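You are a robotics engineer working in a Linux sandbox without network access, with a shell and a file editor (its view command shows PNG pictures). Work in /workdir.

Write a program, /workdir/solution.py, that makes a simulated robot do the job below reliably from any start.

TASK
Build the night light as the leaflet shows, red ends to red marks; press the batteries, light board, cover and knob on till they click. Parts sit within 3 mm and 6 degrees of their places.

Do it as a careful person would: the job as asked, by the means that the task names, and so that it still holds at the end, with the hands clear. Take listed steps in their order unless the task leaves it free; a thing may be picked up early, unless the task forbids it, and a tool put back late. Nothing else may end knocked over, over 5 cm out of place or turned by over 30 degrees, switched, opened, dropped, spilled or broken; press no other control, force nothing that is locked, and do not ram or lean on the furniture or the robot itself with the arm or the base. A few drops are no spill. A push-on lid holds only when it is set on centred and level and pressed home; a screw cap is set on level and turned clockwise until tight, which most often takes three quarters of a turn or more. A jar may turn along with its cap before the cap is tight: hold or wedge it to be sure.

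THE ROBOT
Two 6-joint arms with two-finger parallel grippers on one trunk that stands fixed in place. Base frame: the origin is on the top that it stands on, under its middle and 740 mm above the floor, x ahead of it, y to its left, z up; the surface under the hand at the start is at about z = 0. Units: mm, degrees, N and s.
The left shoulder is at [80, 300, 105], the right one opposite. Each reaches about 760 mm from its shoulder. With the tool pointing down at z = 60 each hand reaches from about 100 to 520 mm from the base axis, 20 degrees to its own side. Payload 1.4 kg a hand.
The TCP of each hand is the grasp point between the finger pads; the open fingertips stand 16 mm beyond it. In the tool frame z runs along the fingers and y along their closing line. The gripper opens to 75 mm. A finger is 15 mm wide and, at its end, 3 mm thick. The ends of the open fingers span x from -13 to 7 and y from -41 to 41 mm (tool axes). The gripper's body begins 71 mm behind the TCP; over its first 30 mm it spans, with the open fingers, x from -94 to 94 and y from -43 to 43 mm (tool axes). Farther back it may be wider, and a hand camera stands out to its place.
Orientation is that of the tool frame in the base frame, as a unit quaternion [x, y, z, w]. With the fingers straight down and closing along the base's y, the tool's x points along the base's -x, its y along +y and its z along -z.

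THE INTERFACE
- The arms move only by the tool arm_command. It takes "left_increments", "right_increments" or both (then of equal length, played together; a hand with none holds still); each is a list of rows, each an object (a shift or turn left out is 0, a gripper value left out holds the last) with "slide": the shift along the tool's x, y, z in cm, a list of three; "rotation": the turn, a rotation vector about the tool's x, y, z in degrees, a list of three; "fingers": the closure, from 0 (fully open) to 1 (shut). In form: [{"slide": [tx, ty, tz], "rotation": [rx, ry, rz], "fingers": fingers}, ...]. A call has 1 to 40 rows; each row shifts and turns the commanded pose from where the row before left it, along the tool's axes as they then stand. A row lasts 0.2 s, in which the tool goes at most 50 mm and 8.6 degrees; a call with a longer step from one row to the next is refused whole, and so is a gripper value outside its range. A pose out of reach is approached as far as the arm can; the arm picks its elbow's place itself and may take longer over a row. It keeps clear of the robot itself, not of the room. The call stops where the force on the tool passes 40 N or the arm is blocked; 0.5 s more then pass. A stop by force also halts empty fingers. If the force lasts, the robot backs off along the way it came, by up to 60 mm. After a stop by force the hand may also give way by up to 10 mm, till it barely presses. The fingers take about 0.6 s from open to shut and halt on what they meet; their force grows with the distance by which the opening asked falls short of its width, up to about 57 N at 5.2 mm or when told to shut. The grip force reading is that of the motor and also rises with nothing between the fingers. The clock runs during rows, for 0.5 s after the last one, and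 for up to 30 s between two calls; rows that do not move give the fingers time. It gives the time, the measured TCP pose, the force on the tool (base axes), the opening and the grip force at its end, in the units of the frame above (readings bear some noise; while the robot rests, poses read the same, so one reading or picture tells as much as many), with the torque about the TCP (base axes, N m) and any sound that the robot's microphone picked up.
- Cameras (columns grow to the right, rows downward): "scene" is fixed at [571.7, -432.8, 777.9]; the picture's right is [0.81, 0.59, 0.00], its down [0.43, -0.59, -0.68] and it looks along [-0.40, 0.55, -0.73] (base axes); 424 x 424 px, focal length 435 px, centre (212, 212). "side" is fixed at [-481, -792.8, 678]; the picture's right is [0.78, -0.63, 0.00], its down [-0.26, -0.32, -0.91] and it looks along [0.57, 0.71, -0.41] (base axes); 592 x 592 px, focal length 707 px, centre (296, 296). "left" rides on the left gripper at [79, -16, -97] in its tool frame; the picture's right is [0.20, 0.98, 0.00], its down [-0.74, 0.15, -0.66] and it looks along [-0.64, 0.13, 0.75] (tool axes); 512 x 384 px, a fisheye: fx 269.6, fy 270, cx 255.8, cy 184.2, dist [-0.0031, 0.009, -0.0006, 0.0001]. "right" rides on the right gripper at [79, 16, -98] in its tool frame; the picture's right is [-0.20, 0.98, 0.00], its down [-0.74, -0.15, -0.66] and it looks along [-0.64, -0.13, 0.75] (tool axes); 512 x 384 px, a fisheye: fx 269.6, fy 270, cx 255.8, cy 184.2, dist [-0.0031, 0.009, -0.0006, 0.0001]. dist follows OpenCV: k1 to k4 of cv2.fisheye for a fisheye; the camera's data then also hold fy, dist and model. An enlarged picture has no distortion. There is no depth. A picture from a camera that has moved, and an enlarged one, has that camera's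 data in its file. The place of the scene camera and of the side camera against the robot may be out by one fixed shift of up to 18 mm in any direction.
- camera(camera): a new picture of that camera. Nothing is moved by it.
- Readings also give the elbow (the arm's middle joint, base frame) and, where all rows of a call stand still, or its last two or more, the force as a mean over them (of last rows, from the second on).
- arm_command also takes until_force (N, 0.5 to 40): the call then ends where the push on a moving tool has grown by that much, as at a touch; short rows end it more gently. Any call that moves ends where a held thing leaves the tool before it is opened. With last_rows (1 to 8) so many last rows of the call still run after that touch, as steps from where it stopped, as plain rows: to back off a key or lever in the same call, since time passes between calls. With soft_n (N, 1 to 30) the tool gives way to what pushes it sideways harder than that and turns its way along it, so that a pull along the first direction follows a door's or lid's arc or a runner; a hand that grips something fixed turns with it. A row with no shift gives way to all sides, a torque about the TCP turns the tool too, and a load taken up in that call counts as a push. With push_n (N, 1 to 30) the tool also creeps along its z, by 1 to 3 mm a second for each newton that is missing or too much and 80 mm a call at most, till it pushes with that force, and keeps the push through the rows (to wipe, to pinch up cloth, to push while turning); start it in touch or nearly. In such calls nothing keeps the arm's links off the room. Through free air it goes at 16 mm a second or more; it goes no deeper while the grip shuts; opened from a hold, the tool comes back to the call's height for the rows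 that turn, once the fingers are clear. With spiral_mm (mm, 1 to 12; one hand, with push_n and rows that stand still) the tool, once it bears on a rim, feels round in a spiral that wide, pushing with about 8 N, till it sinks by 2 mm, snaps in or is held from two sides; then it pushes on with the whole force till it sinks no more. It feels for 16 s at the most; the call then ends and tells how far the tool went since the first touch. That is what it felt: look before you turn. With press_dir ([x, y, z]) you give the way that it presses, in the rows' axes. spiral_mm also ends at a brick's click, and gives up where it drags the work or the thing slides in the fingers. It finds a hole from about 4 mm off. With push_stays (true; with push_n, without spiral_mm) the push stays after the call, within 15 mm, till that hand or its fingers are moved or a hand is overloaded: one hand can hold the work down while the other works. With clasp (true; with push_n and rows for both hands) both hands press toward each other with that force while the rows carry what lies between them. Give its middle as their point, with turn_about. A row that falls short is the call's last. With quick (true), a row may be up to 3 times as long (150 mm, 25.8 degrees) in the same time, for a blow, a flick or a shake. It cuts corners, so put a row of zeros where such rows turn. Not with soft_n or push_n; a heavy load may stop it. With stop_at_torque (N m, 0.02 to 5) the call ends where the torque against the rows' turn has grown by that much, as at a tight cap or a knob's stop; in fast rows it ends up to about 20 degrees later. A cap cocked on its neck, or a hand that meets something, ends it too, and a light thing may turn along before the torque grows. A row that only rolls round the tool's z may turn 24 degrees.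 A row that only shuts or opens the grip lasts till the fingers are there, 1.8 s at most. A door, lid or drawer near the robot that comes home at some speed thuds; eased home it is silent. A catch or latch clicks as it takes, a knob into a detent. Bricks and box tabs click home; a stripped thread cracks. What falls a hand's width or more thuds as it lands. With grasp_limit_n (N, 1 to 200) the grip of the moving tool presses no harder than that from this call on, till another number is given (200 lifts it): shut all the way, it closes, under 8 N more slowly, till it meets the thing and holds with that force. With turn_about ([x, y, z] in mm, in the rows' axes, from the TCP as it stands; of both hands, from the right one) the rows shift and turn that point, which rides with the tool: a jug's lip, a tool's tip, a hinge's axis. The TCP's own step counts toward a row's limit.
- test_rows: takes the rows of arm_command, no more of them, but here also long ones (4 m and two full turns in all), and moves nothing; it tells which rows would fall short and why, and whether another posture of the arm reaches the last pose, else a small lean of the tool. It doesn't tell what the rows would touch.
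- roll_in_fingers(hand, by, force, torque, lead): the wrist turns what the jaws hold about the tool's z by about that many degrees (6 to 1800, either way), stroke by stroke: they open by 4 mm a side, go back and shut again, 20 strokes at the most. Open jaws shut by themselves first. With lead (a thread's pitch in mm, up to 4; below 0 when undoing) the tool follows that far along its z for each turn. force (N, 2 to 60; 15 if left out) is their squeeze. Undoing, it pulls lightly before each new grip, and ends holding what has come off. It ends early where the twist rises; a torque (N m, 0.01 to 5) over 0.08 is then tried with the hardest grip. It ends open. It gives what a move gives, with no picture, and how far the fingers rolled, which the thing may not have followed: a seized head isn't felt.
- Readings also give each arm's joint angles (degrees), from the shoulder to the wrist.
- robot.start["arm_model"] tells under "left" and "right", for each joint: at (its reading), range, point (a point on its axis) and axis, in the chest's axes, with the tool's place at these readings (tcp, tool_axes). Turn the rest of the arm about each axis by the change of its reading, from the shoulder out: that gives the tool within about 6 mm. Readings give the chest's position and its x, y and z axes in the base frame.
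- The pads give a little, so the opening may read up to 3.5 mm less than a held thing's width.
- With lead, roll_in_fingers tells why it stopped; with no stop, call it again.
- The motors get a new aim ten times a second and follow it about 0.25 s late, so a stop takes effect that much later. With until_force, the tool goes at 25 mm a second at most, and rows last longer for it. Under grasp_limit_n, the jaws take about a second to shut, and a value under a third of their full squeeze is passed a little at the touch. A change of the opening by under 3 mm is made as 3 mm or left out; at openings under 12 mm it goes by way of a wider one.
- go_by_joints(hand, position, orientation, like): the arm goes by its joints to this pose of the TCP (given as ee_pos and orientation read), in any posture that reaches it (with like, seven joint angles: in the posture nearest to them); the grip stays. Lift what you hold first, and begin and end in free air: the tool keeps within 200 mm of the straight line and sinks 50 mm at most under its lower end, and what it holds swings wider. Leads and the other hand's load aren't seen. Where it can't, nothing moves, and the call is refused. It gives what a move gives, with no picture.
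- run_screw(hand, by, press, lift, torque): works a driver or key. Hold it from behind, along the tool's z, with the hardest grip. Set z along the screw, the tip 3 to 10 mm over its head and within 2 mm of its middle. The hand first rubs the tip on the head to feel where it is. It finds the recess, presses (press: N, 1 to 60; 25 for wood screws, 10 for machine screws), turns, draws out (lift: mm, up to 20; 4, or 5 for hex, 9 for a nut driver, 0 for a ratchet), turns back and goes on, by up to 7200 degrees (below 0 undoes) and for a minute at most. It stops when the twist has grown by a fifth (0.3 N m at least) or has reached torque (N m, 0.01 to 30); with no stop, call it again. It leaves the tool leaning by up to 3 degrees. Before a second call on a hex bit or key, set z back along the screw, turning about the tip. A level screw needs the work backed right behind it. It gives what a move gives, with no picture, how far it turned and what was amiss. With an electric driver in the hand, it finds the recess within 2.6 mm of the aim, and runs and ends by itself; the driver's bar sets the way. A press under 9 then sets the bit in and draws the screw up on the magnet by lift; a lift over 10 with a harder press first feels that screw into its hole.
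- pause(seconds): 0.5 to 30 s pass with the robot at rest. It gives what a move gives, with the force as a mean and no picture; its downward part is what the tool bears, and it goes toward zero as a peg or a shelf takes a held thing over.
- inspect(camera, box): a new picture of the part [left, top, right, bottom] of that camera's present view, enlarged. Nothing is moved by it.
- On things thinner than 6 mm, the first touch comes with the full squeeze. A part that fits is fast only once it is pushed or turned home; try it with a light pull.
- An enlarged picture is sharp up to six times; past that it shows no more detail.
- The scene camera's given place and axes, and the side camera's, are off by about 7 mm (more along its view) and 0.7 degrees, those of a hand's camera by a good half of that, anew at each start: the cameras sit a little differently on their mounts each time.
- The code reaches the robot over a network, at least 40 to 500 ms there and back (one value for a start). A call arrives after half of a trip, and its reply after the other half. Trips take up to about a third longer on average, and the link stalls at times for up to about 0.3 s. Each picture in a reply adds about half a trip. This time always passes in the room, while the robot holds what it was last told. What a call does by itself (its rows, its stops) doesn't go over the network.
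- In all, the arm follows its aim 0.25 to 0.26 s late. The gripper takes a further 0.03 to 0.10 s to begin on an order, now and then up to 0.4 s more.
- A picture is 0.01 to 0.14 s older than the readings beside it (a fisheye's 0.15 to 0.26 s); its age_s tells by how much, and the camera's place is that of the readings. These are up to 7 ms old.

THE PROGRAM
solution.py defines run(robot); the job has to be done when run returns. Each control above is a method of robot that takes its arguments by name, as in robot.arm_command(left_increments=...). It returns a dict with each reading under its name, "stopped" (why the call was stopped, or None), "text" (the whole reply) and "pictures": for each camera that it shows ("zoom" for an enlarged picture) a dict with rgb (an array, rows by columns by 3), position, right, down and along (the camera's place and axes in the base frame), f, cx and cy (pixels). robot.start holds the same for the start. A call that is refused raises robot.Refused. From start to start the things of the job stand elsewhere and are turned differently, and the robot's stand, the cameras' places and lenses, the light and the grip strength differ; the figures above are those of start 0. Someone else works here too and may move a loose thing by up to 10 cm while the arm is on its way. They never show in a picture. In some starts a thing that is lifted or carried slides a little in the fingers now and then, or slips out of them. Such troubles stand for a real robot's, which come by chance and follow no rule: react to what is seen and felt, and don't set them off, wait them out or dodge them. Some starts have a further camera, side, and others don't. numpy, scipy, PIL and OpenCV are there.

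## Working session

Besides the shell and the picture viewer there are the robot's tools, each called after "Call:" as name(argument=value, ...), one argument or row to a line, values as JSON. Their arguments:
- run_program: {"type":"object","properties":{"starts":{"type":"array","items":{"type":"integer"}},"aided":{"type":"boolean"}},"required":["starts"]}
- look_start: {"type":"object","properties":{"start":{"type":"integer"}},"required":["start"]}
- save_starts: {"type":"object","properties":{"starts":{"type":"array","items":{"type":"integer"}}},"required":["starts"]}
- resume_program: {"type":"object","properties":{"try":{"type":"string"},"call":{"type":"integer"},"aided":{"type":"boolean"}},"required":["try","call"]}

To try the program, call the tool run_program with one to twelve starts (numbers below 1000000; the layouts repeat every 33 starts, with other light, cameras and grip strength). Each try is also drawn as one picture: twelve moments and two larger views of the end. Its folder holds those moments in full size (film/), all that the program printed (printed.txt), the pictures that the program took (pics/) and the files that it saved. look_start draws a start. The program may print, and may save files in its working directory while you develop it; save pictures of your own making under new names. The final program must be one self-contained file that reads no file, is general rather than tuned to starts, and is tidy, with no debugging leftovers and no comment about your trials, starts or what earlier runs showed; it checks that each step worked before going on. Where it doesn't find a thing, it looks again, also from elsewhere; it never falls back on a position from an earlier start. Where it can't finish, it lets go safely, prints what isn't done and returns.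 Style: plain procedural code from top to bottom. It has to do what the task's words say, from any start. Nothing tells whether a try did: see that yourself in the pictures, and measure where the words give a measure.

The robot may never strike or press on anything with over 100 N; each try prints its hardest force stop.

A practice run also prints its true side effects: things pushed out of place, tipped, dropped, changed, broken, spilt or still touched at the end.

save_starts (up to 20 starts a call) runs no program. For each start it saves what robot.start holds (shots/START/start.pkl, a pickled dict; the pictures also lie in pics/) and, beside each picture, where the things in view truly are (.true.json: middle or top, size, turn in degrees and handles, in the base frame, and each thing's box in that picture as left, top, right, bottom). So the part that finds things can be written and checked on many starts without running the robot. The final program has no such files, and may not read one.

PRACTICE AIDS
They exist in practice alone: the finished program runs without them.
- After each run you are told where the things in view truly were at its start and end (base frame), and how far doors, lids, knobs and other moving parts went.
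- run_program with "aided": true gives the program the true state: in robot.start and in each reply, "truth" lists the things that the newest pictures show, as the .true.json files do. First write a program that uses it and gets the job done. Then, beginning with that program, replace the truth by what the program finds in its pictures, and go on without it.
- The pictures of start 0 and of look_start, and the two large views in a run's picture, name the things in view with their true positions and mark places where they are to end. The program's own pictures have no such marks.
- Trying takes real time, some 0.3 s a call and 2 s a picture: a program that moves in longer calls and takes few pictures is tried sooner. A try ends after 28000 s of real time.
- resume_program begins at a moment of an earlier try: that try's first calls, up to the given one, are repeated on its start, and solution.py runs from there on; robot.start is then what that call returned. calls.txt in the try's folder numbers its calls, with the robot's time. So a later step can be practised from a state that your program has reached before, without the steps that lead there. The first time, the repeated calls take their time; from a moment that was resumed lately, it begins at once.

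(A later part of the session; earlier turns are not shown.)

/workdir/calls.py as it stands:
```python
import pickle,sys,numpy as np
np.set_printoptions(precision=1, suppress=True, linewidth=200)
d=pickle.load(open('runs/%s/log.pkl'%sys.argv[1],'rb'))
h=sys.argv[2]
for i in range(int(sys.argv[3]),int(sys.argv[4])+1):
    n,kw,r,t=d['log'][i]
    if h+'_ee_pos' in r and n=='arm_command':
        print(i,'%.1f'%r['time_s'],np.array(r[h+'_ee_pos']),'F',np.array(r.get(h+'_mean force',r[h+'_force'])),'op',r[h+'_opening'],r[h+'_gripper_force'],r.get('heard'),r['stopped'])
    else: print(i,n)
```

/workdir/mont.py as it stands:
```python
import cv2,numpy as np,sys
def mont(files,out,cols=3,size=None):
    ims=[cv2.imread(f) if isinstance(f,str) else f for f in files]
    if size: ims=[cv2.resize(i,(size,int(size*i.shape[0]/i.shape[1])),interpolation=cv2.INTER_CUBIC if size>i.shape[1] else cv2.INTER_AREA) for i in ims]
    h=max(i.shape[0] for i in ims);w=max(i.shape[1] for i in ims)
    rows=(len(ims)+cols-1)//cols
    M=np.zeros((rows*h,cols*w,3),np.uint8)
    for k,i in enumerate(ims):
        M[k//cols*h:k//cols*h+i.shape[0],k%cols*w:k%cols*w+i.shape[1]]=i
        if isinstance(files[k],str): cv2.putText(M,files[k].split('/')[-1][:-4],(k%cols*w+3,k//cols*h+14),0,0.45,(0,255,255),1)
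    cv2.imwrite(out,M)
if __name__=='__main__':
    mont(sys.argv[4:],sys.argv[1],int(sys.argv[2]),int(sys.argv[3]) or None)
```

```bash
cd /workdir && cat lib/70_handling.py
```

```text
# ---------------------------------------------------------------- handling the parts

# How far over its seat a part first meets what it goes onto, and how far over it it rests until it is pressed.
RIM = {**{name: 13 for name in BATTERIES}, "board": 4, "cover": 17, "knob": 12, **{name: 13.5 for name in PANELS}}
REST = {**{name: 5 for name in BATTERIES}, "board": 2, "cover": 1.5, "knob": 2, **{name: 0 for name in PANELS}}
ASIDES = ((0, 0), (0, 0), (0, 1.3), (0, -1.3), (1.5, 0.7), (-1.5, -0.7))


def ways_in(name):
    """The ways by which a part can come down: poses against its place, and the force with which it bears at each.

    Of a panel's tab one corner goes in first and is drawn to the slot's end, so that the other cannot miss."""
    if name not in PANELS:
        return [(shift(z=(RIM[name] + 2.5, REST[name] - 3)), None)]
    x, z, tilt, sideways, down = np.array([(-6, 21, 6, 0, 0), (-6, 11.5, 6, 0, 0), (0.5, 11, 6, 0, 0.1), (0.5, 11, 6, 0.8, 0.3),
                                           (0.5, 6.5, 2, 0.8, 0.4), (0, -1, 0, 0, 1.5)]).T
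    ways = [(shift(way * x, 0, z) @ turn(Y, way * tilt), np.c_[way * sideways, 0 * x, -down]) for way in (1, -1)]
    return ways + [(shift(z=(16.5, 6.5, -1)), np.outer((0, 0.4, 1.5), -UP))]


def joints_for(job, hand, tool):
    return true_joints(arm_errors(job, hand), tool, hand)


def from_arms(T):
    return min(length((foot - T)[:2, 3]) for foot in FOOT.values())


def go(job, hand, tool, opening=None):
    """Travel to a true pose of the tool."""
    q = joints_for(job, hand, tool)
    if joint_room(q) < 0 or not (park(job, OTHER[hand]) and travel(job, hand, q, opening)):
        raise Setback("the " + hand + " hand found no way")


def look_again(job, hand, name):
    """Look for a thing from elsewhere. If it is not there, it counts as lost."""
    anchor = anchor_of(job, name)[0]
    if not look_at(job, hand, anchor):
        lose(job, anchor)
        raise Setback("the " + anchor + " is not where it was")


def approach(job, hand, name, hover, opening=None):
    """Bring the hand to the pose that hover() gives, and look at the thing from there."""
    go(job, hand, hover(), opening)
    if not observe(job, hand, name):
        look_again(job, hand, name)
        go(job, hand, hover(), opening)
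    miss = gap(tool_pose(job, hand), hover())
    if length(miss[:3]) > 12 or length(miss[3:]) > 8:
        raise Setback("the " + name + " has moved")
    if length(miss[:3]) > 4:
        glide(job, hand, hover())
        observe(job, hand, name)


def make_sure(job, hand, name, tool):
    """Look at a thing from afar first, if its place against the hand is known too roughly to go near it."""
    _, slopes = predict(job, hand, name, job["state"], joints_for(job, hand, tool))
    if np.trace((slopes @ job["doubt"] @ slopes.T)[:3, :3]) > 6 ** 2:
        park(job, OTHER[hand])
        look_again(job, hand, name)


def grasp(job, name, pick):
    """Bring the fingers round a part and shut them on it."""
    hand, grip, anchor = pick["hand"], pick["grip"], anchor_of(job, name)[0]
    arm, opening = job["arms"][hand], min(75, grip["width"] + PLAY["take"] + 2)

    def tool_at(out):
        return shift(*out * pick["out"] + pick["lift"] * UP) @ thing_pose(job, name) @ pick["turn"] @ grip["tool"]

    arm["tried"].append(tool_at(0))
    if name in PANELS and grip["width"] < 10:
        q, room = joints_for(job, hand, np.array([tool_at(0), tool_at(RISE[name])])), surroundings(job, hand, name, parked=True)
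        opening += 12 * (clearance(job, hand, q, hand_balls(hand, opening + 18)[:48], room).min() > 0)
    make_sure(job, hand, anchor, tool_at(0))
    approach(job, hand, anchor, lambda: tool_at(RISE[name]), opening)
    if joint_room(joints_for(job, hand, tool_at(0))) < 0:
        raise Setback("the " + name + " is out of this hand's reach")
    glide(job, hand, tool_at(0), 6)
    settle(job, hand, tool_at(0), 1.2, tries=3)
    if length(gap(tool_pose(job, hand), tool_at(0))[:3]) < 4:
        set_fingers(job, hand, 0)
    SAY(job, 'closed', name, arm["opening"], gap(tool_pose(job, hand), tool_at(0)))
    if not max(grip["width"] - 4, 2) < arm["opening"] < grip["width"] + 5:
        set_fingers(job, hand, opening)
        glide(job, hand, tool_at(RISE[name]), 6)
        lose(job, name)
        raise Setback("the fingers missed the " + name)
    arm.update(holds=name, width=grip["width"], meant=inv(grip["tool"]), fits=grip["fits"], attempts=3 * pick["direct"])
    arm["grip"] = between_pads(inv(tool_pose(job, hand)) @ thing_pose(job, name) @ pick["turn"], arm["meant"])


def touch(job, name, guide, spot):
    """Set the shut fingertips down on a part at the pose that spot() gives, steering by the thing guide. Gives the hand."""
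    pick = best_pick(job, name, spot(), dict.fromkeys(SIDE, np.zeros(len(TOUCHES))), TOUCHES)
    hand = pick["hand"]
    SAY(job, '===== touch', name, hand, 'score %.0f' % pick["score"], gap(DOWN, pick["turn"] @ pick["grip"]["tool"])[3:])
    if pick["score"] < UNFIT / 2:
        lose(job, name)
        raise Setback("no hand can get at the " + name)

    def tool_at(height):
        return shift(z=height) @ spot() @ pick["turn"] @ pick["grip"]["tool"]

    job["arms"][hand]["tried"].append(tool_at(0))
    make_sure(job, hand, guide, tool_at(0))
    approach(job, hand, guide, lambda: tool_at(RISE[name]), 6)
    glide(job, hand, tool_at(10), 5)
    observe(job, hand, guide)
    settle(job, hand, tool_at(10), 1.0, TIPS)
    glide(job, hand, tool_at(-1), 2, free=False)
    return hand


def draw_out(job, name, fit_scores):
    """Drag a flat part, with the fingertips on its top, to where it can be taken better."""
    def corners():
        return apply(thing_pose(job, name), BULK[name]["points"])

    def merit(move):
        T, points = move @ thing_pose(job, name), apply(move, corners())
        q = joints_for(job, hand, shift(*np.outer(move[:3, 3], (0.3, 0.6, 1))) @ tool)
        free = min(outside(room, points).min(), length(points[:, :2]).min() - 55, joint_room(q).min(),
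                   clearance(job, hand, q, hand_balls(hand, 6), room).min() + 2)
        return max(best_pick(job, name, T, fit_scores)["score"], -300) - abs(from_arms(T) - 300) / 2 if free > 0 else UNFIT + free

    hand = touch(job, name, name, lambda: shift(*corners().mean(0)[:2], corners()[:, 2].max()))
    room, tool = surroundings(job, hand, name), tool_pose(job, hand)
    move = max([shift(*turn(Z, heading)[:3, X] * far) for heading in range(0, 360, 30) for far in (45, 85)], key=merit)
    SAY(job, 'drag', move[:2, 3], merit(move))
    glide(job, hand, move @ tool, 4, free=False, bias=yielding(job, hand, -4 * UP, TIPS))
    glide(job, hand, shift(z=RISE[name]) @ tool_pose(job, hand), 5, free=False)
    expect(job, name, move @ thing_pose(job, name), lying_doubt(name, 15, 10))
    confirm(job, hand, name)


def take(job, name):
    """Grasp a part where it lies and lift it. One that lies too far off or too hemmed in for a good grip is first drawn out."""
    T, fit_scores = thing_pose(job, name), rate_place(job, name)
    pick = best_pick(job, name, T, fit_scores)
    SAY(job, '=====', name, pick["hand"], 'score %.0f' % pick["score"], pick["direct"], 'out', pick["grip"]["out"], 'pitch %.0f' % np.degrees(np.arccos(-pick["grip"]["tool"][:3, 2] @ pick["grip"]["out"])))
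    KEEP(job, 'pick ' + name)
    job.update(pressed=False, clicked=False)
    heights = apply(T, BULK[name]["points"])[:, 2]
    flat = name not in (*BATTERIES, "knob") and heights.min() < 5 and heights.max() < (8 if name in PANELS else 48)
    if flat and pick["score"] < REGRIP[name] - (30 if from_arms(T) > 440 else 280):
        draw_out(job, name, fit_scores)
    elif pick["score"] < UNFIT / 2:
        lose(job, name)
        raise Setback("no hand can take the " + name + " as it seems to lie")
    else:
        grasp(job, name, pick)
        forget(job, name)
        glide(job, pick["hand"], shift(z=RISE[name]) @ tool_pose(job, pick["hand"]), 6)
        observe_held(job, pick["hand"])


def release(job, hand, way=UP):
    """Take the load off the part, open the fingers and draw them away."""
    arm = job["arms"][hand]
    glide(job, hand, tool_pose(job, hand), 2, free=False)
    away = shift(*np.outer(way, np.arange(0, RISE[arm["holds"]] + 11, 5.0))) @ tool_pose(job, hand)
    arm["holds"] = None
    set_fingers(job, hand, min(75, max(13, arm["width"] + 8)))
    glide(job, hand, away[max(np.flatnonzero(joint_room(joints_for(job, hand, away)) > 0), default=-3)], 8)


def lay_down(job, hand):
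    """Lay the held part on the table, where it can be taken in a better way. It goes down by steps, to feel what may be there."""
    arm = job["arms"][hand]
    name, (T, like) = arm["holds"], choose_halt(job, hand)
    if T is None:
        raise Setback("there is no spot to lay down the " + name)
    SAY(job, 'halt', name, T[:3, 3])

    def tool_at(height):
        return shift(z=height) @ T @ like @ inv(arm["grip"])

    heights = np.arange(55, 0, -10)
    heights = heights[(heights < RISE[name]) | (joint_room(joints_for(job, hand, tool_at(heights))) > 1)]
    go(job, hand, tool_at(heights[0]))
    observe_held(job, hand)
    for height in heights:
        glide(job, hand, tool_at(height), 5, free=height == heights[0])
        if height_over(job, hand, T) > height + like[2, 3] + 5:
            glide(job, hand, tool_at(heights[0]), 5, free=False)
            for other in job["anchors"].keys() & MARKS.keys():
                confirm(job, hand, other)
            raise Setback("something lies where the " + name + " was to go")
    glide(job, hand, tool_at(-3), 2, free=False)
    release(job, hand)
    expect(job, name, T, lying_doubt(name, 3, 4))
    observe(job, hand, name)


def hand_over(job, giver):
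    """Pass the held panel to the other hand."""
    arm, taker = job["arms"][giver], OTHER[giver]
    name, (joints, pick) = arm["holds"], choose_meeting(job, giver)
    if joints is None or not (park(job, taker) and travel(job, giver, joints)):
        raise Setback("the hands found no place to meet")
    SAY(job, '===== handover', name, taker, 'score %.0f' % pick["score"], pick["direct"], 'out', pick["grip"]["out"])
    observe_held(job, giver)
    expect(job, name, held_pose(job, giver), spread(5, 2))
    try:
        grasp(job, name, pick)
        release(job, giver, -tool_pose(job, giver)[:3, 2])
    finally:
        keeper = giver if arm["holds"] else taker
        expect(job, name, held_pose(job, keeper), spread(5, 2))
        park(job, OTHER[keeper])
        forget(job, name)
    observe_held(job, taker)


def press(job, hand, point):
    """Press down with a point of the tool, harder and harder, till there is a click."""
    arm, job["pressed"] = job["arms"][hand], True
    start = arm["aim"]
    for force in range(6, 42, 5):
        aim = start + yielding(job, hand, -force * UP, point)
        if not send(job, hand, np.vstack([np.linspace(arm["aim"], aim, 5)[1:]] + [aim] * 3)) or job["clicked"] or arm["force"][Z] > 30:
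            break
    SAY(job, '  pressed', force, job["clicked"], arm["force"])
    send(job, hand, np.linspace(arm["aim"], start, 9)[1:])


def look_past_cover(job, hand, hover):
    """The cover hides the base below it, so look at the base from either side first."""
    room, balls = surroundings(job, hand, parked=True), arm_balls(job, hand)
    sides = joints_for(job, hand, shift(z=10) @ hover @ shift(y=(105, -105)))
    sides = sides[(joint_room(sides) > 2) & (clearance(job, hand, sides, balls, room) > 8)]
    park(job, OTHER[hand])
    if not any([travel(job, hand, q) and observe(job, hand, "base") for q in sides]):
        look_again(job, hand, "base")


def height_over(job, hand, seat):
    return (inv(seat) @ held_pose(job, hand))[2, 3]


def poke(job, name):
    """Push a battery that is wedged in its clips home with the fingertips; a grip on it might lift the base."""
    hand = touch(job, name, "base", lambda: place_of(job, name) @ shift(z=6.4))
    press(job, hand, TIPS)
    glide(job, hand, shift(z=RISE[name]) @ tool_pose(job, hand), 5, free=False)
    confirm(job, hand, name)


def push_on(job, hand, seat, steps):
    """Lower the held part to its seat and press it home. Tells whether it clicked; if not, it is lifted off again."""
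    arm = job["arms"][hand]
    name = arm["holds"]
    glide(job, hand, seat @ steps[-1] @ inv(arm["grip"]), 2, free=False)
    SAY(job, 'down', name, gap(seat, held_pose(job, hand)), arm["force"])
    if height_over(job, hand, seat) < REST[name] + 3 and not job["clicked"]:
        press(job, hand, arm["grip"][:3, 3])
        if name in BATTERIES and not job["clicked"]:
            release(job, hand)
            expect(job, name, shift(z=2) @ seat, lying_doubt(name, 4, 3, True))
            loosen(job, "base", 4, 3)
            confirm(job, hand, name)
            confirm(job, hand, "base")
            raise Setback("the " + name + " has not clicked")
    if not job["clicked"]:
        low = tool_pose(job, hand)
        glide(job, hand, shift(z=max(RIM[name] + 4 - height_over(job, hand, seat), 4)) @ low, 3, free=False)
        if job["clicked"]:
            glide(job, hand, low, 2, free=False)
    return job["clicked"]


def slot_in(job, hand, seat, steps, forces):
    """Lower the held panel into its slot, rocking it where it catches. Tells whether it is in; if not, it is lifted off again."""
    arm = job["arms"][hand]
    name, tab = arm["holds"], arm["grip"][:3, 3]
    rocking = [yielding(job, hand, seat[:3, :3] @ (0, across, -1.2), tab) for across in np.repeat((0, 0.5, -0.5, 1, -1, 0), 2)]
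    for step, force in zip(steps[1:], forces[1:]):
        goal = shift(z=min(height_over(job, hand, seat) - step[2, 3], 0)) @ seat @ step @ inv(arm["grip"])
        glide(job, hand, goal, 2, free=False, bias=yielding(job, hand, seat[:3, :3] @ force, tab))
        SAY(job, 'down', name, gap(seat, held_pose(job, hand))[:3], arm["force"])
        if height_over(job, hand, seat) > step[2, 3] + 2.8:
            send(job, hand, arm["aim"] + rocking)
            SAY(job, ' rocked', name, gap(seat, held_pose(job, hand))[:3], arm["force"])
        if height_over(job, hand, seat) > step[2, 3] + 3.5:
            break
    if height_over(job, hand, seat) < 7:
        return True
    glide(job, hand, shift(z=max(RIM[name] + 6 - height_over(job, hand, seat), 5)) @ tool_pose(job, hand), 3, free=False)
    return False


def insert(job, hand, holder, place):
    """Bring the held part to a place on the holder. Tells whether it sits there; then the hand has let go of it.

    A panel may lean on its way in, but it is left upright."""
    arm = job["arms"][hand]
    name, (score, like) = arm["holds"], rate_held(job, hand, thing_pose(job, holder) @ place, "fit")
    if score < UNFIT / 2:
        return False

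    def tool_at(offset):
        return thing_pose(job, holder) @ place @ offset @ like @ inv(arm["grip"])

    def merit(steps):
        q = joints_for(job, hand, tool_at(steps))
        free = clearance(job, hand, q, hand_balls(hand, arm["opening"])[30:], surroundings(job, hand))
        return min(joint_room(q).min(), free.min(), 8) + 2 * (len(steps) > 3) * (joint_room(q).min() > 0)

    hover = shift(z=RISE[name])
    arm["tried"].append(tool_at(np.eye(4)))
    make_sure(job, hand, holder, tool_at(hover))
    if name == "cover":
        look_past_cover(job, hand, tool_at(hover))
        go(job, hand, tool_at(hover))
    else:
        approach(job, hand, holder, lambda: tool_at(hover))
    ways, tried = ways_in(name), np.zeros(3)
    at_end = turn(Z, 180 * (like[X, X] < 0)) if name in PANELS else like
    for aside in ASIDES:
        observe_held(job, hand)
        k = np.argmax([merit(steps) - 1.5 * count for (steps, _), count in zip(ways, tried)])
        steps, forces = shift(*aside) @ ways[k][0], ways[k][1]
        tried[k] += 1
        if joint_room(joints_for(job, hand, tool_at(steps))).min() < -1:
            break
        glide(job, hand, tool_at(steps[0]), 5)
        if name != "cover":
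            observe(job, hand, holder)
        settle(job, hand, tool_at(steps[0]), 0.6, arm["grip"][:3, 3])
        SAY(job, 'try', name, holder, aside, k)
        seat, steps = thing_pose(job, holder) @ place, steps @ ([like] * (len(steps) - 1) + [at_end])
        if slot_in(job, hand, seat, steps, forces) if name in PANELS else push_on(job, hand, seat, steps):
            release(job, hand)
            mark_fitted(job, name, holder, place)
            return True
        loosen(job, holder, 0.7, 0.5)
    glide(job, hand, shift(z=RISE[name] - RIM[name]) @ tool_pose(job, hand), 5)
    return False


def regrip(job, hand):
    """Get out of a grip that does not serve: by way of the table, the rack or the other hand."""
    arm = job["arms"][hand]
    name, arm["attempts"] = arm["holds"], 0
    if name not in PANELS:
        lay_down(job, hand)
        return
    if arm["fits"] and "rack" in job["anchors"]:
        pick = best_pick(job, name, thing_pose(job, "rack") @ RACKED[name][1], rate_place(job, name))
        if pick["direct"] and insert(job, hand, *RACKED[name]):
            return
    hand_over(job, hand)


def let_go(job, hand):
    """Put down what the hand holds: on a free spot or in the rack, else gently on whatever is right below."""
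    arm = job["arms"][hand]
    name = arm["holds"]
    try:
        if name not in PANELS and PLACES[name][0] in thing_poses(job):
            lay_down(job, hand)
        elif name in PANELS and arm["fits"] and "rack" in job["anchors"]:
            insert(job, hand, *RACKED[name])
    except Setback as setback:
        print("While putting down:", setback)
    if arm["holds"]:
        lowest = apply(held_pose(job, hand), MODELS[name]["points"])[:, 2].min()
        glide(job, hand, shift(z=-lowest) @ tool_pose(job, hand), 4, free=False, until_force=8)
        release(job, hand)


def find_lost(job):
    """Search again for whatever has gone missing and is still needed."""
    held = [arm["holds"] for arm in job["arms"].values()]
    holders = [holder for holder, _ in (*job["fitted"].values(), *job["goals"].values())]
    needless = ["rest"] if "rack" in holders else ["rest", "rack"]
    for name in MODELS:
        if name not in (*job["anchors"], *job["fitted"], *held, *needless) and not search(job, [name], job["last seen"].get(name)):
            raise Trouble("the " + name + " was not found")


def confirm(job, hand, name):
    """See that a part is where it is taken to be, if need be from elsewhere. Gives the step from there to where it is seen."""
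    fit = observe(job, hand, name)
    for _ in range(3):
        fit = fit or look_at(job, hand, name)
    if not fit:
        lose(job, name)
        raise Setback("the " + name + " is not seen where it was left")
    return fit["miss"]


def carry_on(job, hand):
    """Fit the part that the hand holds, or, where this grip does not serve for that, change it."""
    arm = job["arms"][hand]
    name, arm["attempts"] = arm["holds"], arm["attempts"] - 1
    if arm["attempts"] >= 0 and insert(job, hand, *job["goals"][name]):
        confirm(job, hand, name)
    else:
        regrip(job, hand)


def fit_part(job, name):
    """Bring a part to its place. After a setback the next step follows from how things then stand."""
    for arm in job["arms"].values():
        arm["tried"] = []
    for _ in range(24):
        try:
            find_lost(job)
            hand = next((hand for hand, arm in job["arms"].items() if arm["holds"]), None)
            if at_place(job, name):
                return
            if hand:
                carry_on(job, hand)
            elif job["clicked"] and lies_at_place(job, name):
                mark_fitted(job, name, *job["goals"][name])
            elif job["pressed"] and name in BATTERIES and lies_at_place(job, name):
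                poke(job, name)
            else:
                take(job, name)
        except (Setback, job["robot"].Refused) as setback:
            print("Trying again:", setback)
            SAY(job, 'SETBACK', setback)
    raise Trouble("the " + name + " could not be fitted")


def panel_amiss(job):
    """Look over the finished lamp. Gives a panel that no longer sits right, or None. One that stays hidden is passed over."""
    hand = nearer_hand(thing_pose(job, "cover"))

    def shows(name):
        return unhidden(job, name, camera_pose(job, hand)[None, :3, 3]) > 0.6

    park(job, OTHER[hand])
    look_at(job, hand, "wave", 260)
    observe(job, hand, "cover")
    for name in PANELS:
        if not shows(name):
            look_at(job, hand, name)
        try:
            lean = confirm(job, hand, name)[3] if shows(name) else 0
            if abs(np.radians(lean)) * panel_top(name, 0) / 2 > 2.6:
                expect(job, name, thing_pose(job, name) @ turn(X, lean), spread(1, 1))
                raise Setback("the " + name + " leans")
        except Setback as setback:
            print("Trying again:", setback)
            return name
    return None


def make_room(job, name):
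    """Put the panels behind this one back into the rack, so that the fingers can get at it."""
    for other in list(PANELS)[:list(PANELS).index(name):-1]:
        job["goals"][other] = RACKED[other]
        fit_part(job, other)
        job["goals"][other] = PLACES[other]
```

```bash
cd /workdir && cat runs/052_start135/said.txt | cut -c1-220 | head -80; python3 calls.py 052_start135 left 50 62 2>&1 | cut -c1-220 | head -40
```

```text
[4 7s]   #1 mount hand share 0.99 n 111 odd -1 moved [ 1.   1.3 -1.6  0.2  0.2  0.2]
[6 9s]   #2 mount hand share 1.00 n 166 odd -1 moved [-0.  -0.   0.1  0.   0.   0.1]
[8 11s]   #3 mount hand share 1.00 n 85 odd -1 moved [-0.2  0.1  0.1 -0.   0.  -0.1]
[12 18s]   #4 mount hand share 1.00 n 119 odd -1 moved [ 1.1 -2.6 -3.4 -0.  -0.4 -0.1]
[14 20s]   #5 mount hand share 1.00 n 168 odd -1 moved [-0.  -0.   0.1 -0.  -0.  -0.1]
[16 22s]   #6 mount hand share 1.00 n 83 odd -1 moved [-0.2 -0.   0.1  0.   0.   0. ]
[17 22s]   leaflet scene 0.88 [ 524.6 -122.     6.4]
[20 32s]   mark base [391.3 191.7] 0.29
[21 32s]   #7 found 0.46 True base share 0.97 n 306 odd 2 moved [  0.7  -6.1 -27.7   1.9   6.   -6.5]
[21 32s]   mark cover [-186.8  255.2] 0.38
[22 32s]   #8 found 0.24 False cover share 0.14 n 24 odd -1 moved [  4.3  34.5 -11.2  -0.4   0.8  -5.2]
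[22 32s]   mark cover [-114.9 -352.2] 0.26
[23 32s]   #9 found 0.25 False cover share 0.20 n 23 odd -1 moved [35.1 -0.8 20.5 -1.5 -2.4  4.7]
[23 32s]   mark rack [311.7  -8.8] 0.71
[24 32s]   #10 found 0.75 True rack share 0.94 n 354 odd 1 moved [  0.3   2.8   2.3   0.1  -0.6 -10.8]
[24 32s]   mark first battery [564.2 266.3] 0.67
[25 32s]   #11 found 0.85 True first battery share 0.85 n 67 odd 3 moved [ -2.2  -3.7  -5.8   0.6  -1.2 -12.8]
[25 32s]   mark second battery [612.9 170. ] 0.59
[26 32s]   #12 found 0.82 True second battery share 0.92 n 68 odd 7 moved [-4.9 -3.2 -7.1  0.2 -0.7 -5.6]
[26 32s]   mark board [648.6 326.5] 0.26
[27 -1s]   #13 found 0.59 True board share 1.00 n 247 odd 0 moved [ 2.4 -3.5 -2.   0.5  0.   6.6]
[27 -1s]   mark knob [ 45.1 -17.5] 0.33
[28 -1s]   #14 found 0.31 False knob share 0.18 n 9 odd -1 moved [ 3.6  3.8  4.4 -0.1  0.4 -0.3]
[28 -1s]   mark knob [47.   2.1] 0.22
[29 -1s]   #15 found 0.30 False knob share 0.17 n 9 odd -1 moved [ -0.5 -17.8   2.5  -0.2   0.1   0.6]
[31 49s]   mark cover [364.3 438.5] 0.22
[32 49s]   mark knob [515.7 422.4] 0.68
[33 49s]   #16 found 0.77 True knob share 0.93 n 54 odd 1 moved [-1.6 -2.1  5.6  0.5 -0.1 -2.6]
[35 54s]   mark cover [367.2 452. ] 0.56
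[36 54s]   #17 found 0.59 True cover share 1.00 n 340 odd 0 moved [  2.2   0.5   0.6  -0.3  -0.1 -12.3]
[38 60s]   mark rest [645.3 467.4] 0.84
[39 60s]   #18 found 0.88 True rest share 0.95 n 80 odd 1 moved [ 1.2  1.4 -3.9  0.3  0.5  0. ]
[41 66s]   leaflet right 0.86 [ 558.9 -127.5   11.4]
[41 66s] ===== first battery left score -9 False out [0. 0. 1.] pitch 20
[44 75s]   #19 observe first battery share 0.90 n 91 odd 4 moved [-5.7 -5.   0.7 -0.1  0.2 -0.3]
[46 83s]   #20 observe first battery share 0.89 n 103 odd 4 moved [-1.9 -3.4  5.  -0.1 -0.3 -0. ]
[48 85s]   #21 observe first battery share 0.83 n 124 odd 23 moved [-3.  -3.1  1.   0.4 -0.1 -0. ]
[52 92s]     unsettled [ 0.2 -0.9  0.8  0.2  0.  -0.1]
[53 94s] closed first battery 12.6 [-0.7 -0.3 -0.3  0.  -0.  -0.1]
[55 96s]   #22 held first battery share 0.88 n 92 odd -1 moved [ 0.8 -0.1 -1.9  0.5 -0.5  0.5]
[55 96s] halt first battery [428.3 363.3   7.4]
[57 103s]   #23 held first battery share 0.81 n 81 odd -1 moved [-0.2 -0.1 -0.   0.7  0.4  0.5]
[60 106s]   #24 observe rack share 0.95 n 171 odd 3 moved [ 2.8 -3.3 -1.2 -0.4 -0.3 -0.3]
[61 106s]   #25 observe knob share 0.96 n 80 odd 1 moved [ 1.7  1.4  1.2  0.1 -0.2 -0.2]
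[62 106s]   #26 observe cover share 1.00 n 235 odd 7 moved [-5.1  4.7 -0.4 -0.2 -0.3 -0.2]
[63 106s]   #27 observe second battery share 0.76 n 45 odd 5 moved [ 0.8  1.9 -2.2  0.1 -0.4 -0.2]
[64 106s]   #28 observe rest share 0.91 n 29 odd 0 moved [-0.5 -1.6 -0.1  0.  -0.1 -0. ]
[65 106s]   #29 observe base share 0.76 n 141 odd 2 moved [-0.9  0.9  0.4 -0.1  0.4 -0.1]
[66 106s]   #30 observe board share 0.96 n 195 odd 2 moved [-1.8 -0.4 -0.   0.4 -0.1  0.3]
[66 106s] SETBACK something lies where the first battery was to go
[66 106s] halt first battery [199.4  88.7   7.4]
[68 121s]   #31 held first battery share 0.90 n 92 odd -1 moved [-0.  -0.1 -0.1  0.8 -0.2  0.2]
[79 139s]   #32 observe first battery share 1.00 n 77 odd 3 moved [-1.1  0.4 -3.6 -0.4 -0.6 -0.3]
[79 139s] ===== first battery left score 130 True out [0. 0. 1.] pitch 0
[82 151s]   #33 observe first battery share 0.82 n 112 odd 4 moved [ 1.4  1.  -0.7 -0.1  1.6 -0.2]
[85 157s] closed first battery 12.9 [ 0.6 -0.4  0.4  0.1 -0.  -0.2]
[87 160s]   #34 held first battery share 0.93 n 77 odd -1 moved [ 1.1  0.1 -0.8 -0.   1.   0.2]
[89 169s]   #35 observe base share 0.97 n 356 odd 4 moved [-1.5  0.6 -1.5  0.1 -0.1  0. ]
[91 171s]   #36 observe base share 0.98 n 365 odd 1 moved [ 0.  -0.3 -0.4  0.1 -0.1  0.1]
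[92 171s]   #37 held first battery share 0.88 n 72 odd -1 moved [-0.2  0.1  0.4 -0.   0.2  0.5]
[94 174s]   #38 observe base share 0.89 n 336 odd 1 moved [-0.1  0.1  0.1  0.3 -0.  -0. ]
[96 177s] try first battery base (0, 0) 0
[97 180s] down first battery [-0.2 -0.9  4.7 -0.1  0.1 -0.1] [0.3 0.2 2.3]
[99 184s]   pressed 11 True [-0.6 -0.1  8.9]
[104 192s]   #39 observe first battery share 0.88 n 101 odd 4 moved [-2.1 -0.6  0.1  0.2 -0.5 -0.3]
[104 192s] ===== second battery left score -23 False out [0. 0. 1.] pitch 35
[106 198s]   #40 observe second battery share 0.82 n 111 odd 2 moved [-1.6  0.5 -2.2 -0.  -0.3  0.1]
[108 200s]   #41 observe second battery share 0.85 n 133 odd 1 moved [-0.9 -0.3 -0.9  0.1 -0.2  0. ]
[112 207s]     unsettled [-0.9 -0.2 -1.7 -0.   0.   0.1]
[113 208s] closed second battery 12.6 [ 0.  -0.6 -0.3 -0.   0.   0.1]
[115 211s]   #42 held second battery share 0.69 n 82 odd -1 moved [ 0.4  0.  -0.8 -0.2  0.1  0.1]
[115 211s] halt second battery [289.2 320.7   7.4]
[117 220s]   #43 held second battery share 0.77 n 84 odd -1 moved [-0.2 -0.  -0.2 -0.2 -0.2  0.2]
[128 238s]   #44 observe second battery share 0.82 n 81 odd 1 moved [-1.1 -3.7  1.1  0.  -0.6 -0.5]
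[128 238s] ===== second battery left score 141 True out [0. 0. 1.] pitch 10
[131 249s]   #45 observe second battery share 0.99 n 134 odd 6 moved [ 1.2 -0.8  0.1  0.1  1.7  0.1]
[134 255s] closed second battery 12.9 [-0.4  0.1 -0.7  0.2 -0.1 -0.1]
[136 258s]   #46 held second battery share 0.77 n 68 odd -1 moved [-0.3  0.1 -0.  -0.   0.8 -0. ]
[138 265s]   #47 observe base share 0.97 n 371 odd 3 moved [-0.8 -0.5 -1.   0.3 -0.2 -0.1]
[140 267s]   #48 observe base share 0.94 n 365 odd 1 moved [-0.1  0.1 -0.3  0.3 -0.2 -0.1]
50 89.6 [556.3 280.4  14.9] F [-0.5  0.2 -0. ] op 27.9 0.0 None None
51 90.9 [553.9 280.2  17.1] F [-3.5  0.4 -0.8] op 27.9 0.2 None None
52 92.3 [553.1 280.5  15.8] F [3.2 0.  0.9] op 27.9 0.0 None None
53 93.9 [553.1 280.1  15.8] F [-0.9  0.2  0. ] op 12.6 49.8 None None
54 96.4 [551.7 281.5  42.6] F [ 2.9 -0.1 -0.2] op 12.6 50.5 None None
55 inspect
56 102.7 [402.1 356.2  75.6] F [-3.3 -0.4 -2.1] op 12.6 50.2 None None
57 inspect
58 104.8 [413.6 357.2  80.1] F [-2.1 -0.1 -1.1] op 12.6 50.5 None None
59 106.3 [405.9 355.7  74.4] F [-0.6 -0.3 -0.4] op 12.6 49.9 None None
60 inspect
61 inspect
62 inspect
```

```bash
cd /workdir && cat lib/55_motion.py; cat calls.py
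```

```text
# ---------------------------------------------------------------- moving

FRICTION = 0.18
STIFFNESS = np.array([80, 80, 80, 10, 10, 10])


class Trouble(Exception):
    """The job cannot be finished."""


class Setback(Exception):
    """A step did not work; it is to be planned anew."""


def read_pose(reply, hand):
    return pose(Rotation.from_quat(reply[hand + "_orientation"]).as_matrix(), reply[hand + "_ee_pos"])


def take_readings(job, reply):
    for hand, arm in job["arms"].items():
        arm["read"] = read_pose(reply, hand)
        arm["q"] = solve_joints(arm["read"], hand)
        arm["opening"] = reply[hand + "_opening"]
        arm["force"] = np.array(reply.get(hand + "_mean force", reply[hand + "_force"]))
    heard = str(reply.get("heard"))
    job["clicked"] = (job["clicked"] or "snap" in heard or "click" in heard) and "pop" not in heard


def send(job, hand, joints, opening=None, **options):
    """Command the arm through these joint angles. Tells whether it went through all of them.

    A stop leaves the aim where the arm is; a row that falls short leaves it somewhere along that row."""
    arm = job["arms"][hand]
    aims = np.vstack([arm["aim"], joints])
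    poses = frames(aims, hand)[-1]
    rows = [{"slide": (step[:3] / 10).tolist(), "rotation": step[3:].tolist()} for step in gap(poses[:-1], poses[1:]).round(6)]
    if opening is not None:
        rows[0]["fingers"] = float(np.clip(1 - opening / 75, 0, 1))
    for k in range(0, len(rows), 40):
        reply = job["robot"].arm_command(**{hand + "_increments": rows[k:k + 40]}, **options)
        take_readings(job, reply)
        short = re.search(r"as far as the arm can: row (\d+)", reply["text"])
        arm["aim"] = arm["q"] if reply["stopped"] else aims[min(k + 40, len(rows))]
        if short and not reply["stopped"]:
            arm["aim"] = np.clip(arm["q"], *np.sort(aims[k + int(short[1]) - 1:][:2], axis=0))
        SAY(job, '  STOPPED', reply["stopped"] or short, arm["opening"], only=reply["stopped"] or short)
        if arm["holds"] and arm["opening"] < 0.4 * arm["width"] and not job["clicked"]:
            name, arm["holds"] = arm["holds"], None
            job["last seen"][name] = held_pose(job, hand)[:3, 3]
            forget(job, name)
            raise Setback("the " + name + " slipped out of the fingers")
        if reply["stopped"] or short:
            return False
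    return True


def learn_droop(arm, moved):
    """In free air a joint trails its aim by its droop, and by its friction in the way that it moved.

    If it seems to trail by much without any force, the aim is not what it was taken to be."""
    if length(arm["force"]) < 5:
        arm["aim"] = np.clip(arm["aim"], arm["q"] - 1.2, arm["q"] + 1.2)
    lag = arm["aim"] - arm["q"]
    droop = arm["droop"] + 0.6 * ramp(np.abs(moved), 0.1, 0.3) * (lag - FRICTION * np.sign(moved) - arm["droop"])
    arm["droop"] = np.clip(np.clip(droop, lag - 1.5 * FRICTION, lag + 1.5 * FRICTION), -2.5, 2.5)


def glide(job, hand, goal, stride=10.0, free=True, opening=None, bias=0.0, **options):
    """Move the tool straight to a true pose, by at most stride mm a row. bias is added to the aims of the joints."""
    arm, start = job["arms"][hand], tool_pose(job, hand)
    step, before = gap(start, goal), arm["q"]
    count = int(max(length(step[:3]) / stride, length(step[3:]) / 3)) + 1
    path = true_joints(arm_errors(job, hand), start @ nudge(step * np.arange(1, count + 1)[:, None] / count), hand)
    path += arm["droop"] + bias + FRICTION * np.clip((path - before) / 0.25, -1, 1)
    lead = np.linspace(arm["aim"], path[0], 2 + int(np.abs(path[0] - arm["aim"]).max() / 3))[1:-1]
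    through = send(job, hand, np.vstack([lead, path, path[-1], path[-1]]), opening, **options)
    if free and through:
        learn_droop(arm, arm["q"] - before)
    return through


def settle(job, hand, goal, within=0.7, point=(0, 0, 0), tries=5):
    """Steer by the readings until a point of the tool is where it is at the true pose goal."""
    for _ in range(tries):
        miss = gap(tool_pose(job, hand) @ shift(*point), goal @ shift(*point))
        if length(miss[:3]) < within and length(miss[3:]) < 0.8:
            return True
        glide(job, hand, goal)
    SAY(job, '    unsettled', miss)
    return False


def swing(job, hand, stops, stride=35.0, **options):
    """Move by the joints through these stops. Tells whether the arm got there."""
    arm, joints = job["arms"][hand], []
    q = arm["aim"]
    for stop in np.array(stops) + arm["droop"]:
        path = frames(np.linspace(q, stop, 41), hand)[-1]
        steps = gap(path[:-1], path[1:])
        count = int(1.5 * 40 * max(length(steps[:, :3]).max() / stride, length(steps[:, 3:]).max() / 8)) + 1
        ease = np.arange(1, count + 1) / count
        joints += list(q + (stop - q) * (ease ** 2 * (3 - 2 * ease))[:, None])
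        moved, q = stop - q, stop
    if send(job, hand, np.array(joints + joints[-1:]), **options):
        learn_droop(arm, moved / 5)
    return np.abs(q - arm["q"]).max() < 4


def arm_balls(job, hand, opening=None):
    """Balls that cover a hand and what it holds."""
    arm = job["arms"][hand]
    balls = hand_balls(hand, max(arm["opening"], opening or 0))
    return np.vstack([balls, load_balls(arm["holds"], arm["grip"])]) if arm["holds"] else balls


def travel(job, hand, goal, opening=None):
    """Go round whatever is in the way to the joint angles goal. Tells whether the arm got there."""
    for _ in range(3):
        stops = route(job, hand, goal, arm_balls(job, hand, opening), surroundings(job, hand))
        if stops and swing(job, hand, stops, 25.0 if job["arms"][hand]["holds"] else 40.0, opening=opening):
            return True
    return False


def park(job, hand):
    return holds_out(job, hand) or length(job["arms"][hand]["q"] - PARKED[hand]) < 3 or travel(job, hand, PARKED[hand])


def set_fingers(job, hand, opening, **options):
    send(job, hand, [job["arms"][hand]["aim"]] * 3, opening, **options)


def yielding(job, hand, force, point):
    """By how many degrees the aims of the joints must lead them to press with this force at a point of the tool."""
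    places = (frames(job["arms"][hand]["q"] + 0.01 * np.eye(7, 6, -1), hand)[-1] @ shift(*point))[:, :3, 3]
    levers = (places[1:] - places[0]) / np.radians(0.01) / 1000
    return np.degrees(levers @ force / STIFFNESS)


import pickle,sys,numpy as np
np.set_printoptions(precision=1, suppress=True, linewidth=200)
d=pickle.load(open('runs/%s/log.pkl'%sys.argv[1],'rb'))
h=sys.argv[2]
for i in range(int(sys.argv[3]),int(sys.argv[4])+1):
    n,kw,r,t=d['log'][i]
    if h+'_ee_pos' in r and n=='arm_command':
        print(i,'%.1f'%r['time_s'],np.array(r[h+'_ee_pos']),'F',np.array(r.get(h+'_mean force',r[h+'_force'])),'op',r[h+'_opening'],r[h+'_gripper_force'],r.get('heard'),r['stopped'])
    else: print(i,n)
```

```bash
cd /workdir && cat lib/10_geometry.py
```

```text
"""Builds the night light: two batteries, light board, cover, knob and four panels go onto the lamp base.

All lengths are in mm. A pose is a 4 x 4 matrix; most functions also take stacks of poses.
"""
import re

import cv2
import numpy as np
from scipy.spatial import ConvexHull
from scipy.spatial.transform import Rotation

X, Y, Z = range(3)
UP = np.array([0.0, 0.0, 1.0])


# ---------------------------------------------------------------- poses

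def shift(x=0.0, y=0.0, z=0.0):
    offset = np.stack(np.broadcast_arrays(x, y, z), -1)
    T = np.tile(np.eye(4), offset.shape[:-1] + (1, 1))
    T[..., :3, 3] = offset
    return T


def turn(axis, degrees):
    angle, i, j = np.radians(degrees), (axis + 1) % 3, (axis + 2) % 3
    T = np.tile(np.eye(4), np.shape(angle) + (1, 1))
    T[..., i, i] = T[..., j, j] = np.cos(angle)
    T[..., j, i], T[..., i, j] = np.sin(angle), -np.sin(angle)
    return T


def pose(axes, position):
    T = shift(*position)
    T[:3, :3] = axes
    return T


def inv(T):
    return np.linalg.inv(T)


def apply(T, points):
    return np.asarray(points, float) @ np.swapaxes(T[..., :3, :3], -1, -2) + (T[..., None, :3, 3] if T.ndim > 2 else T[:3, 3])


def nudge(step):
    """The pose that shifts by step[:3] and turns by the rotation vector step[3:] (degrees)."""
    step = np.asarray(step, float)
    T = shift(step[..., 0], step[..., 1], step[..., 2])
    T[..., :3, :3] = Rotation.from_rotvec(np.radians(step[..., 3:].reshape(-1, 3))).as_matrix().reshape(T.shape[:-2] + (3, 3))
    return T


def gap(A, B):
    """The step, in A's axes, that nudges A to B."""
    D = inv(A) @ B
    spin = Rotation.from_matrix(D[..., :3, :3].reshape(-1, 3, 3)).as_rotvec().reshape(D.shape[:-2] + (3,))
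    return np.concatenate([D[..., :3, 3], np.degrees(spin)], -1)


def length(v):
    return np.linalg.norm(v, axis=-1)


def spread(mm, degrees):
    """Covariance of a pose."""
    return np.diag(np.r_[np.broadcast_to(mm, 3), np.broadcast_to(degrees, 3)] ** 2.0)


def ramp(x, low, high):
    return np.clip((x - low) / (high - low), 0.0, 1.0)


# ---------------------------------------------------------------- the arms

SIDE = {"left": 1.0, "right": -1.0}
FOOT = {hand: shift(60, 300 * side, 105) for hand, side in SIDE.items()}
SHOULDER, UPPER, FORE, BEND, WRIST = 20.0, 264.0, 252.25, 13.75, 74.0
WRIST_TO_TCP = shift(44.0, 0, 166.3)
JOINT_RANGE = np.array([(-148, 148), (-88, 118), (24, 175), (-88, 88), (-80, 80), (-118, 118)]).T
DOWN = turn(Y, 180)
PAD = shift(z=10)


def frames(q, hand):
    """Frames of the upper arm, forearm, wrist link, roll housing and tool at the joint angles q."""
    q = np.moveaxis(np.asarray(q, float), -1, 0)
    upper = FOOT[hand] @ turn(Z, q[0]) @ shift(SHOULDER) @ turn(Y, q[1])
    fore = upper @ shift(z=UPPER) @ turn(Y, q[2] - BEND)
    wrist = fore @ shift(z=FORE) @ turn(Y, q[3] + BEND)
    housing = wrist @ shift(z=WRIST) @ turn(X, q[4])
    return upper, fore, wrist, housing, housing @ turn(Z, q[5]) @ WRIST_TO_TCP


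def solve_joints(tool, hand):
    """Elbow-up joint angles for a tool pose; where the arm is too short, the elbow is straight."""
    W = inv(FOOT[hand]) @ tool @ inv(WRIST_TO_TCP)
    swing = np.degrees(np.arctan2(W[..., 1, 3], W[..., 0, 3]))
    M = turn(Z, -swing) @ W
    pitch = np.arctan2(-M[..., 0, 2], -M[..., 2, 2]) + np.pi
    r, z = M[..., 0, 3] - SHOULDER - WRIST * np.sin(pitch), M[..., 2, 3] - WRIST * np.cos(pitch)
    fold = np.arccos(np.clip((r * r + z * z - UPPER ** 2 - FORE ** 2) / (2 * UPPER * FORE), -1, 1))
    lift = np.arctan2(r, z) - np.arctan2(FORE * np.sin(fold), UPPER + FORE * np.cos(fold))
    tilt, roll = -np.arcsin(np.clip(M[..., 1, 2], -1, 1)), np.arctan2(M[..., 1, 0], M[..., 1, 1])
    lift, fold, pitch, tilt, roll = np.degrees([lift, fold, pitch, tilt, roll])
    return np.stack([swing, lift, fold + BEND, pitch - lift - fold - BEND, tilt, roll], -1)


def joint_room(q):
    """Degrees by which the joints stay inside their working ranges."""
    return np.minimum(q - JOINT_RANGE[0], JOINT_RANGE[1] - q).min(-1)


# An arm's errors: joint offsets, the pose of its foot, the sag of four joints, and what is left over at the tool.
ARM_SPREAD = np.r_[2, 2, 2, 3.5, 3, 3, 12, 8, 8, 1, 1.5, 0.3, 0.4, 0.4, 1.5, 1.5, 0.7, 0.7, 0.7, 0.22, 0.22, 0.22]
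OFFSETS, STAND, SAG, LEFT_OVER = slice(0, 6), slice(6, 12), slice(12, 16), slice(16, 22)


def joint_errors(errors, q, hand):
    *links, tool = frames(q, hand)
    weight = tool[..., :3, :] @ [-35, 0, -90, 1]
    levers = [np.cross(link[..., :3, axis], weight - link[..., :3, 3])[..., 2] for link, axis in zip(links, (Y, Y, Y, X))]
    sag = -errors[..., SAG] * np.stack(levers, -1) / 300
    return errors[..., OFFSETS] + np.concatenate([0 * sag[..., :1], sag, 0 * sag[..., :1]], -1)


def true_frames(errors, q, hand):
    """Where the links and the tool truly are when the joints read q."""
    stand = FOOT[hand] @ nudge(errors[..., STAND]) @ inv(FOOT[hand])
    *links, tool = (stand @ link for link in frames(q + joint_errors(errors, q, hand), hand))
    return links + [tool @ nudge(errors[..., LEFT_OVER])]


def true_joints(errors, tool, hand):
    """What the joints must read for the tool to be truly at this pose."""
    stand = FOOT[hand] @ nudge(errors[STAND]) @ inv(FOOT[hand])
    q = solve_joints(inv(stand) @ tool @ inv(nudge(errors[LEFT_OVER])), hand)
    return q - joint_errors(errors, q - errors[OFFSETS], hand)
```

```bash
cd /workdir && grep -n -E "rack|SETBACK|=====" runs/052_start133/said.txt | cut -c1-180 | tail -60; rm -f v/*.png; python3 mont.py v/m.png 4 400 runs/052_start133/t06[4-9].jpg runs/052_start133/t07[01].jpg
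```

```text
23:[31 45s]   mark rack [181.2   6.7] 0.57
34:[41 61s]   mark rack [180.4   6.5] 0.47
35:[42 61s]   #18 found 0.54 True rack share 0.93 n 245 odd 3 moved [  4.3  -0.9  -4.5  -1.5   1.2 -15.9]
42:[59 99s] ===== first battery left score 130 True out [0. 0. 1.] pitch 0
46:[65 115s] SETBACK the first battery is not where it was
49:[68 118s] ===== first battery left score 128 True out [0. 0. 1.] pitch 15
62:[92 163s] ===== second battery left score 124 True out [0. 0. 1.] pitch 20
76:[122 225s] ===== board left score 132 True out [0. 0. 1.] pitch 0
89:[152 279s] ===== cover left score 146 True out [0. 0. 1.] pitch 0
100:[178 336s] ===== knob left score 146 True out [0. 0. 1.] pitch 0
112:[201 377s] ===== wave left score 140 True out [0. 0. 1.] pitch 0
113:[203 383s]   #60 observe rack share 0.96 n 207 odd 2 moved [-2.7 -0.1 -0.  -0.2  0.2  0.2]
128:[230 424s] ===== hill left score 136 True out [0. 0. 1.] pitch 0
129:[232 433s]   #66 UNSEEN rack share 0.53 n 165 odd -1 moved [-0.6  1.3 -3.3  0.1 -0.   0.5]
130:[234 438s]   #67 UNSEEN rack share 0.50 n 157 odd -1 moved [ 1.7  0.2 -2.1 -0.1 -0.1  0.2]
131:[234 438s] SETBACK the rack is not where it was
132:[236 442s]   mark rack [187.6   8.8] 0.33
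133:[237 442s]   #68 found 0.39 True rack share 0.56 n 158 odd 0 moved [ 8.4  3.2 -0.5  0.3  0.   8.4]
134:[237 442s] ===== hill left score 129 True out [0. 0. 1.] pitch 10
135:[239 447s]   #69 observe rack share 0.57 n 139 odd 11 moved [ 0.9 -0.3 -3.3 -0.7  0.6 -0.1]
149:[261 488s] ===== mountain right score 114 True out [0. 0. 1.] pitch 30
150:[264 499s]   #75 observe rack share 0.62 n 98 odd 5 moved [ 0.5 -8.5  4.   2.  -0.8 -2.4]
151:[266 507s]   #76 observe rack share 0.77 n 174 odd 18 moved [-5.5 -4.1 -6.4 -3.3 -0.2  0.6]
152:[268 510s]   #77 observe rack share 0.70 n 204 odd 2 moved [-0.9 -0.1 -1.4 -0.3 -0.2  0.2]
167:[293 547s] ===== sun right score 117 True out [0. 0. 1.] pitch 30
168:[295 553s]   MOVED? rack 31.47041314039983
169:[295 553s]   #84 observe rack share 0.76 n 168 odd 17 moved [-1.1 -0.9 -1.   1.5 -0.7 -1.2]
170:[297 554s]   #85 observe rack share 0.74 n 184 odd 9 moved [-0.1  0.2  0.5  0.9 -0.3 -0. ]
```

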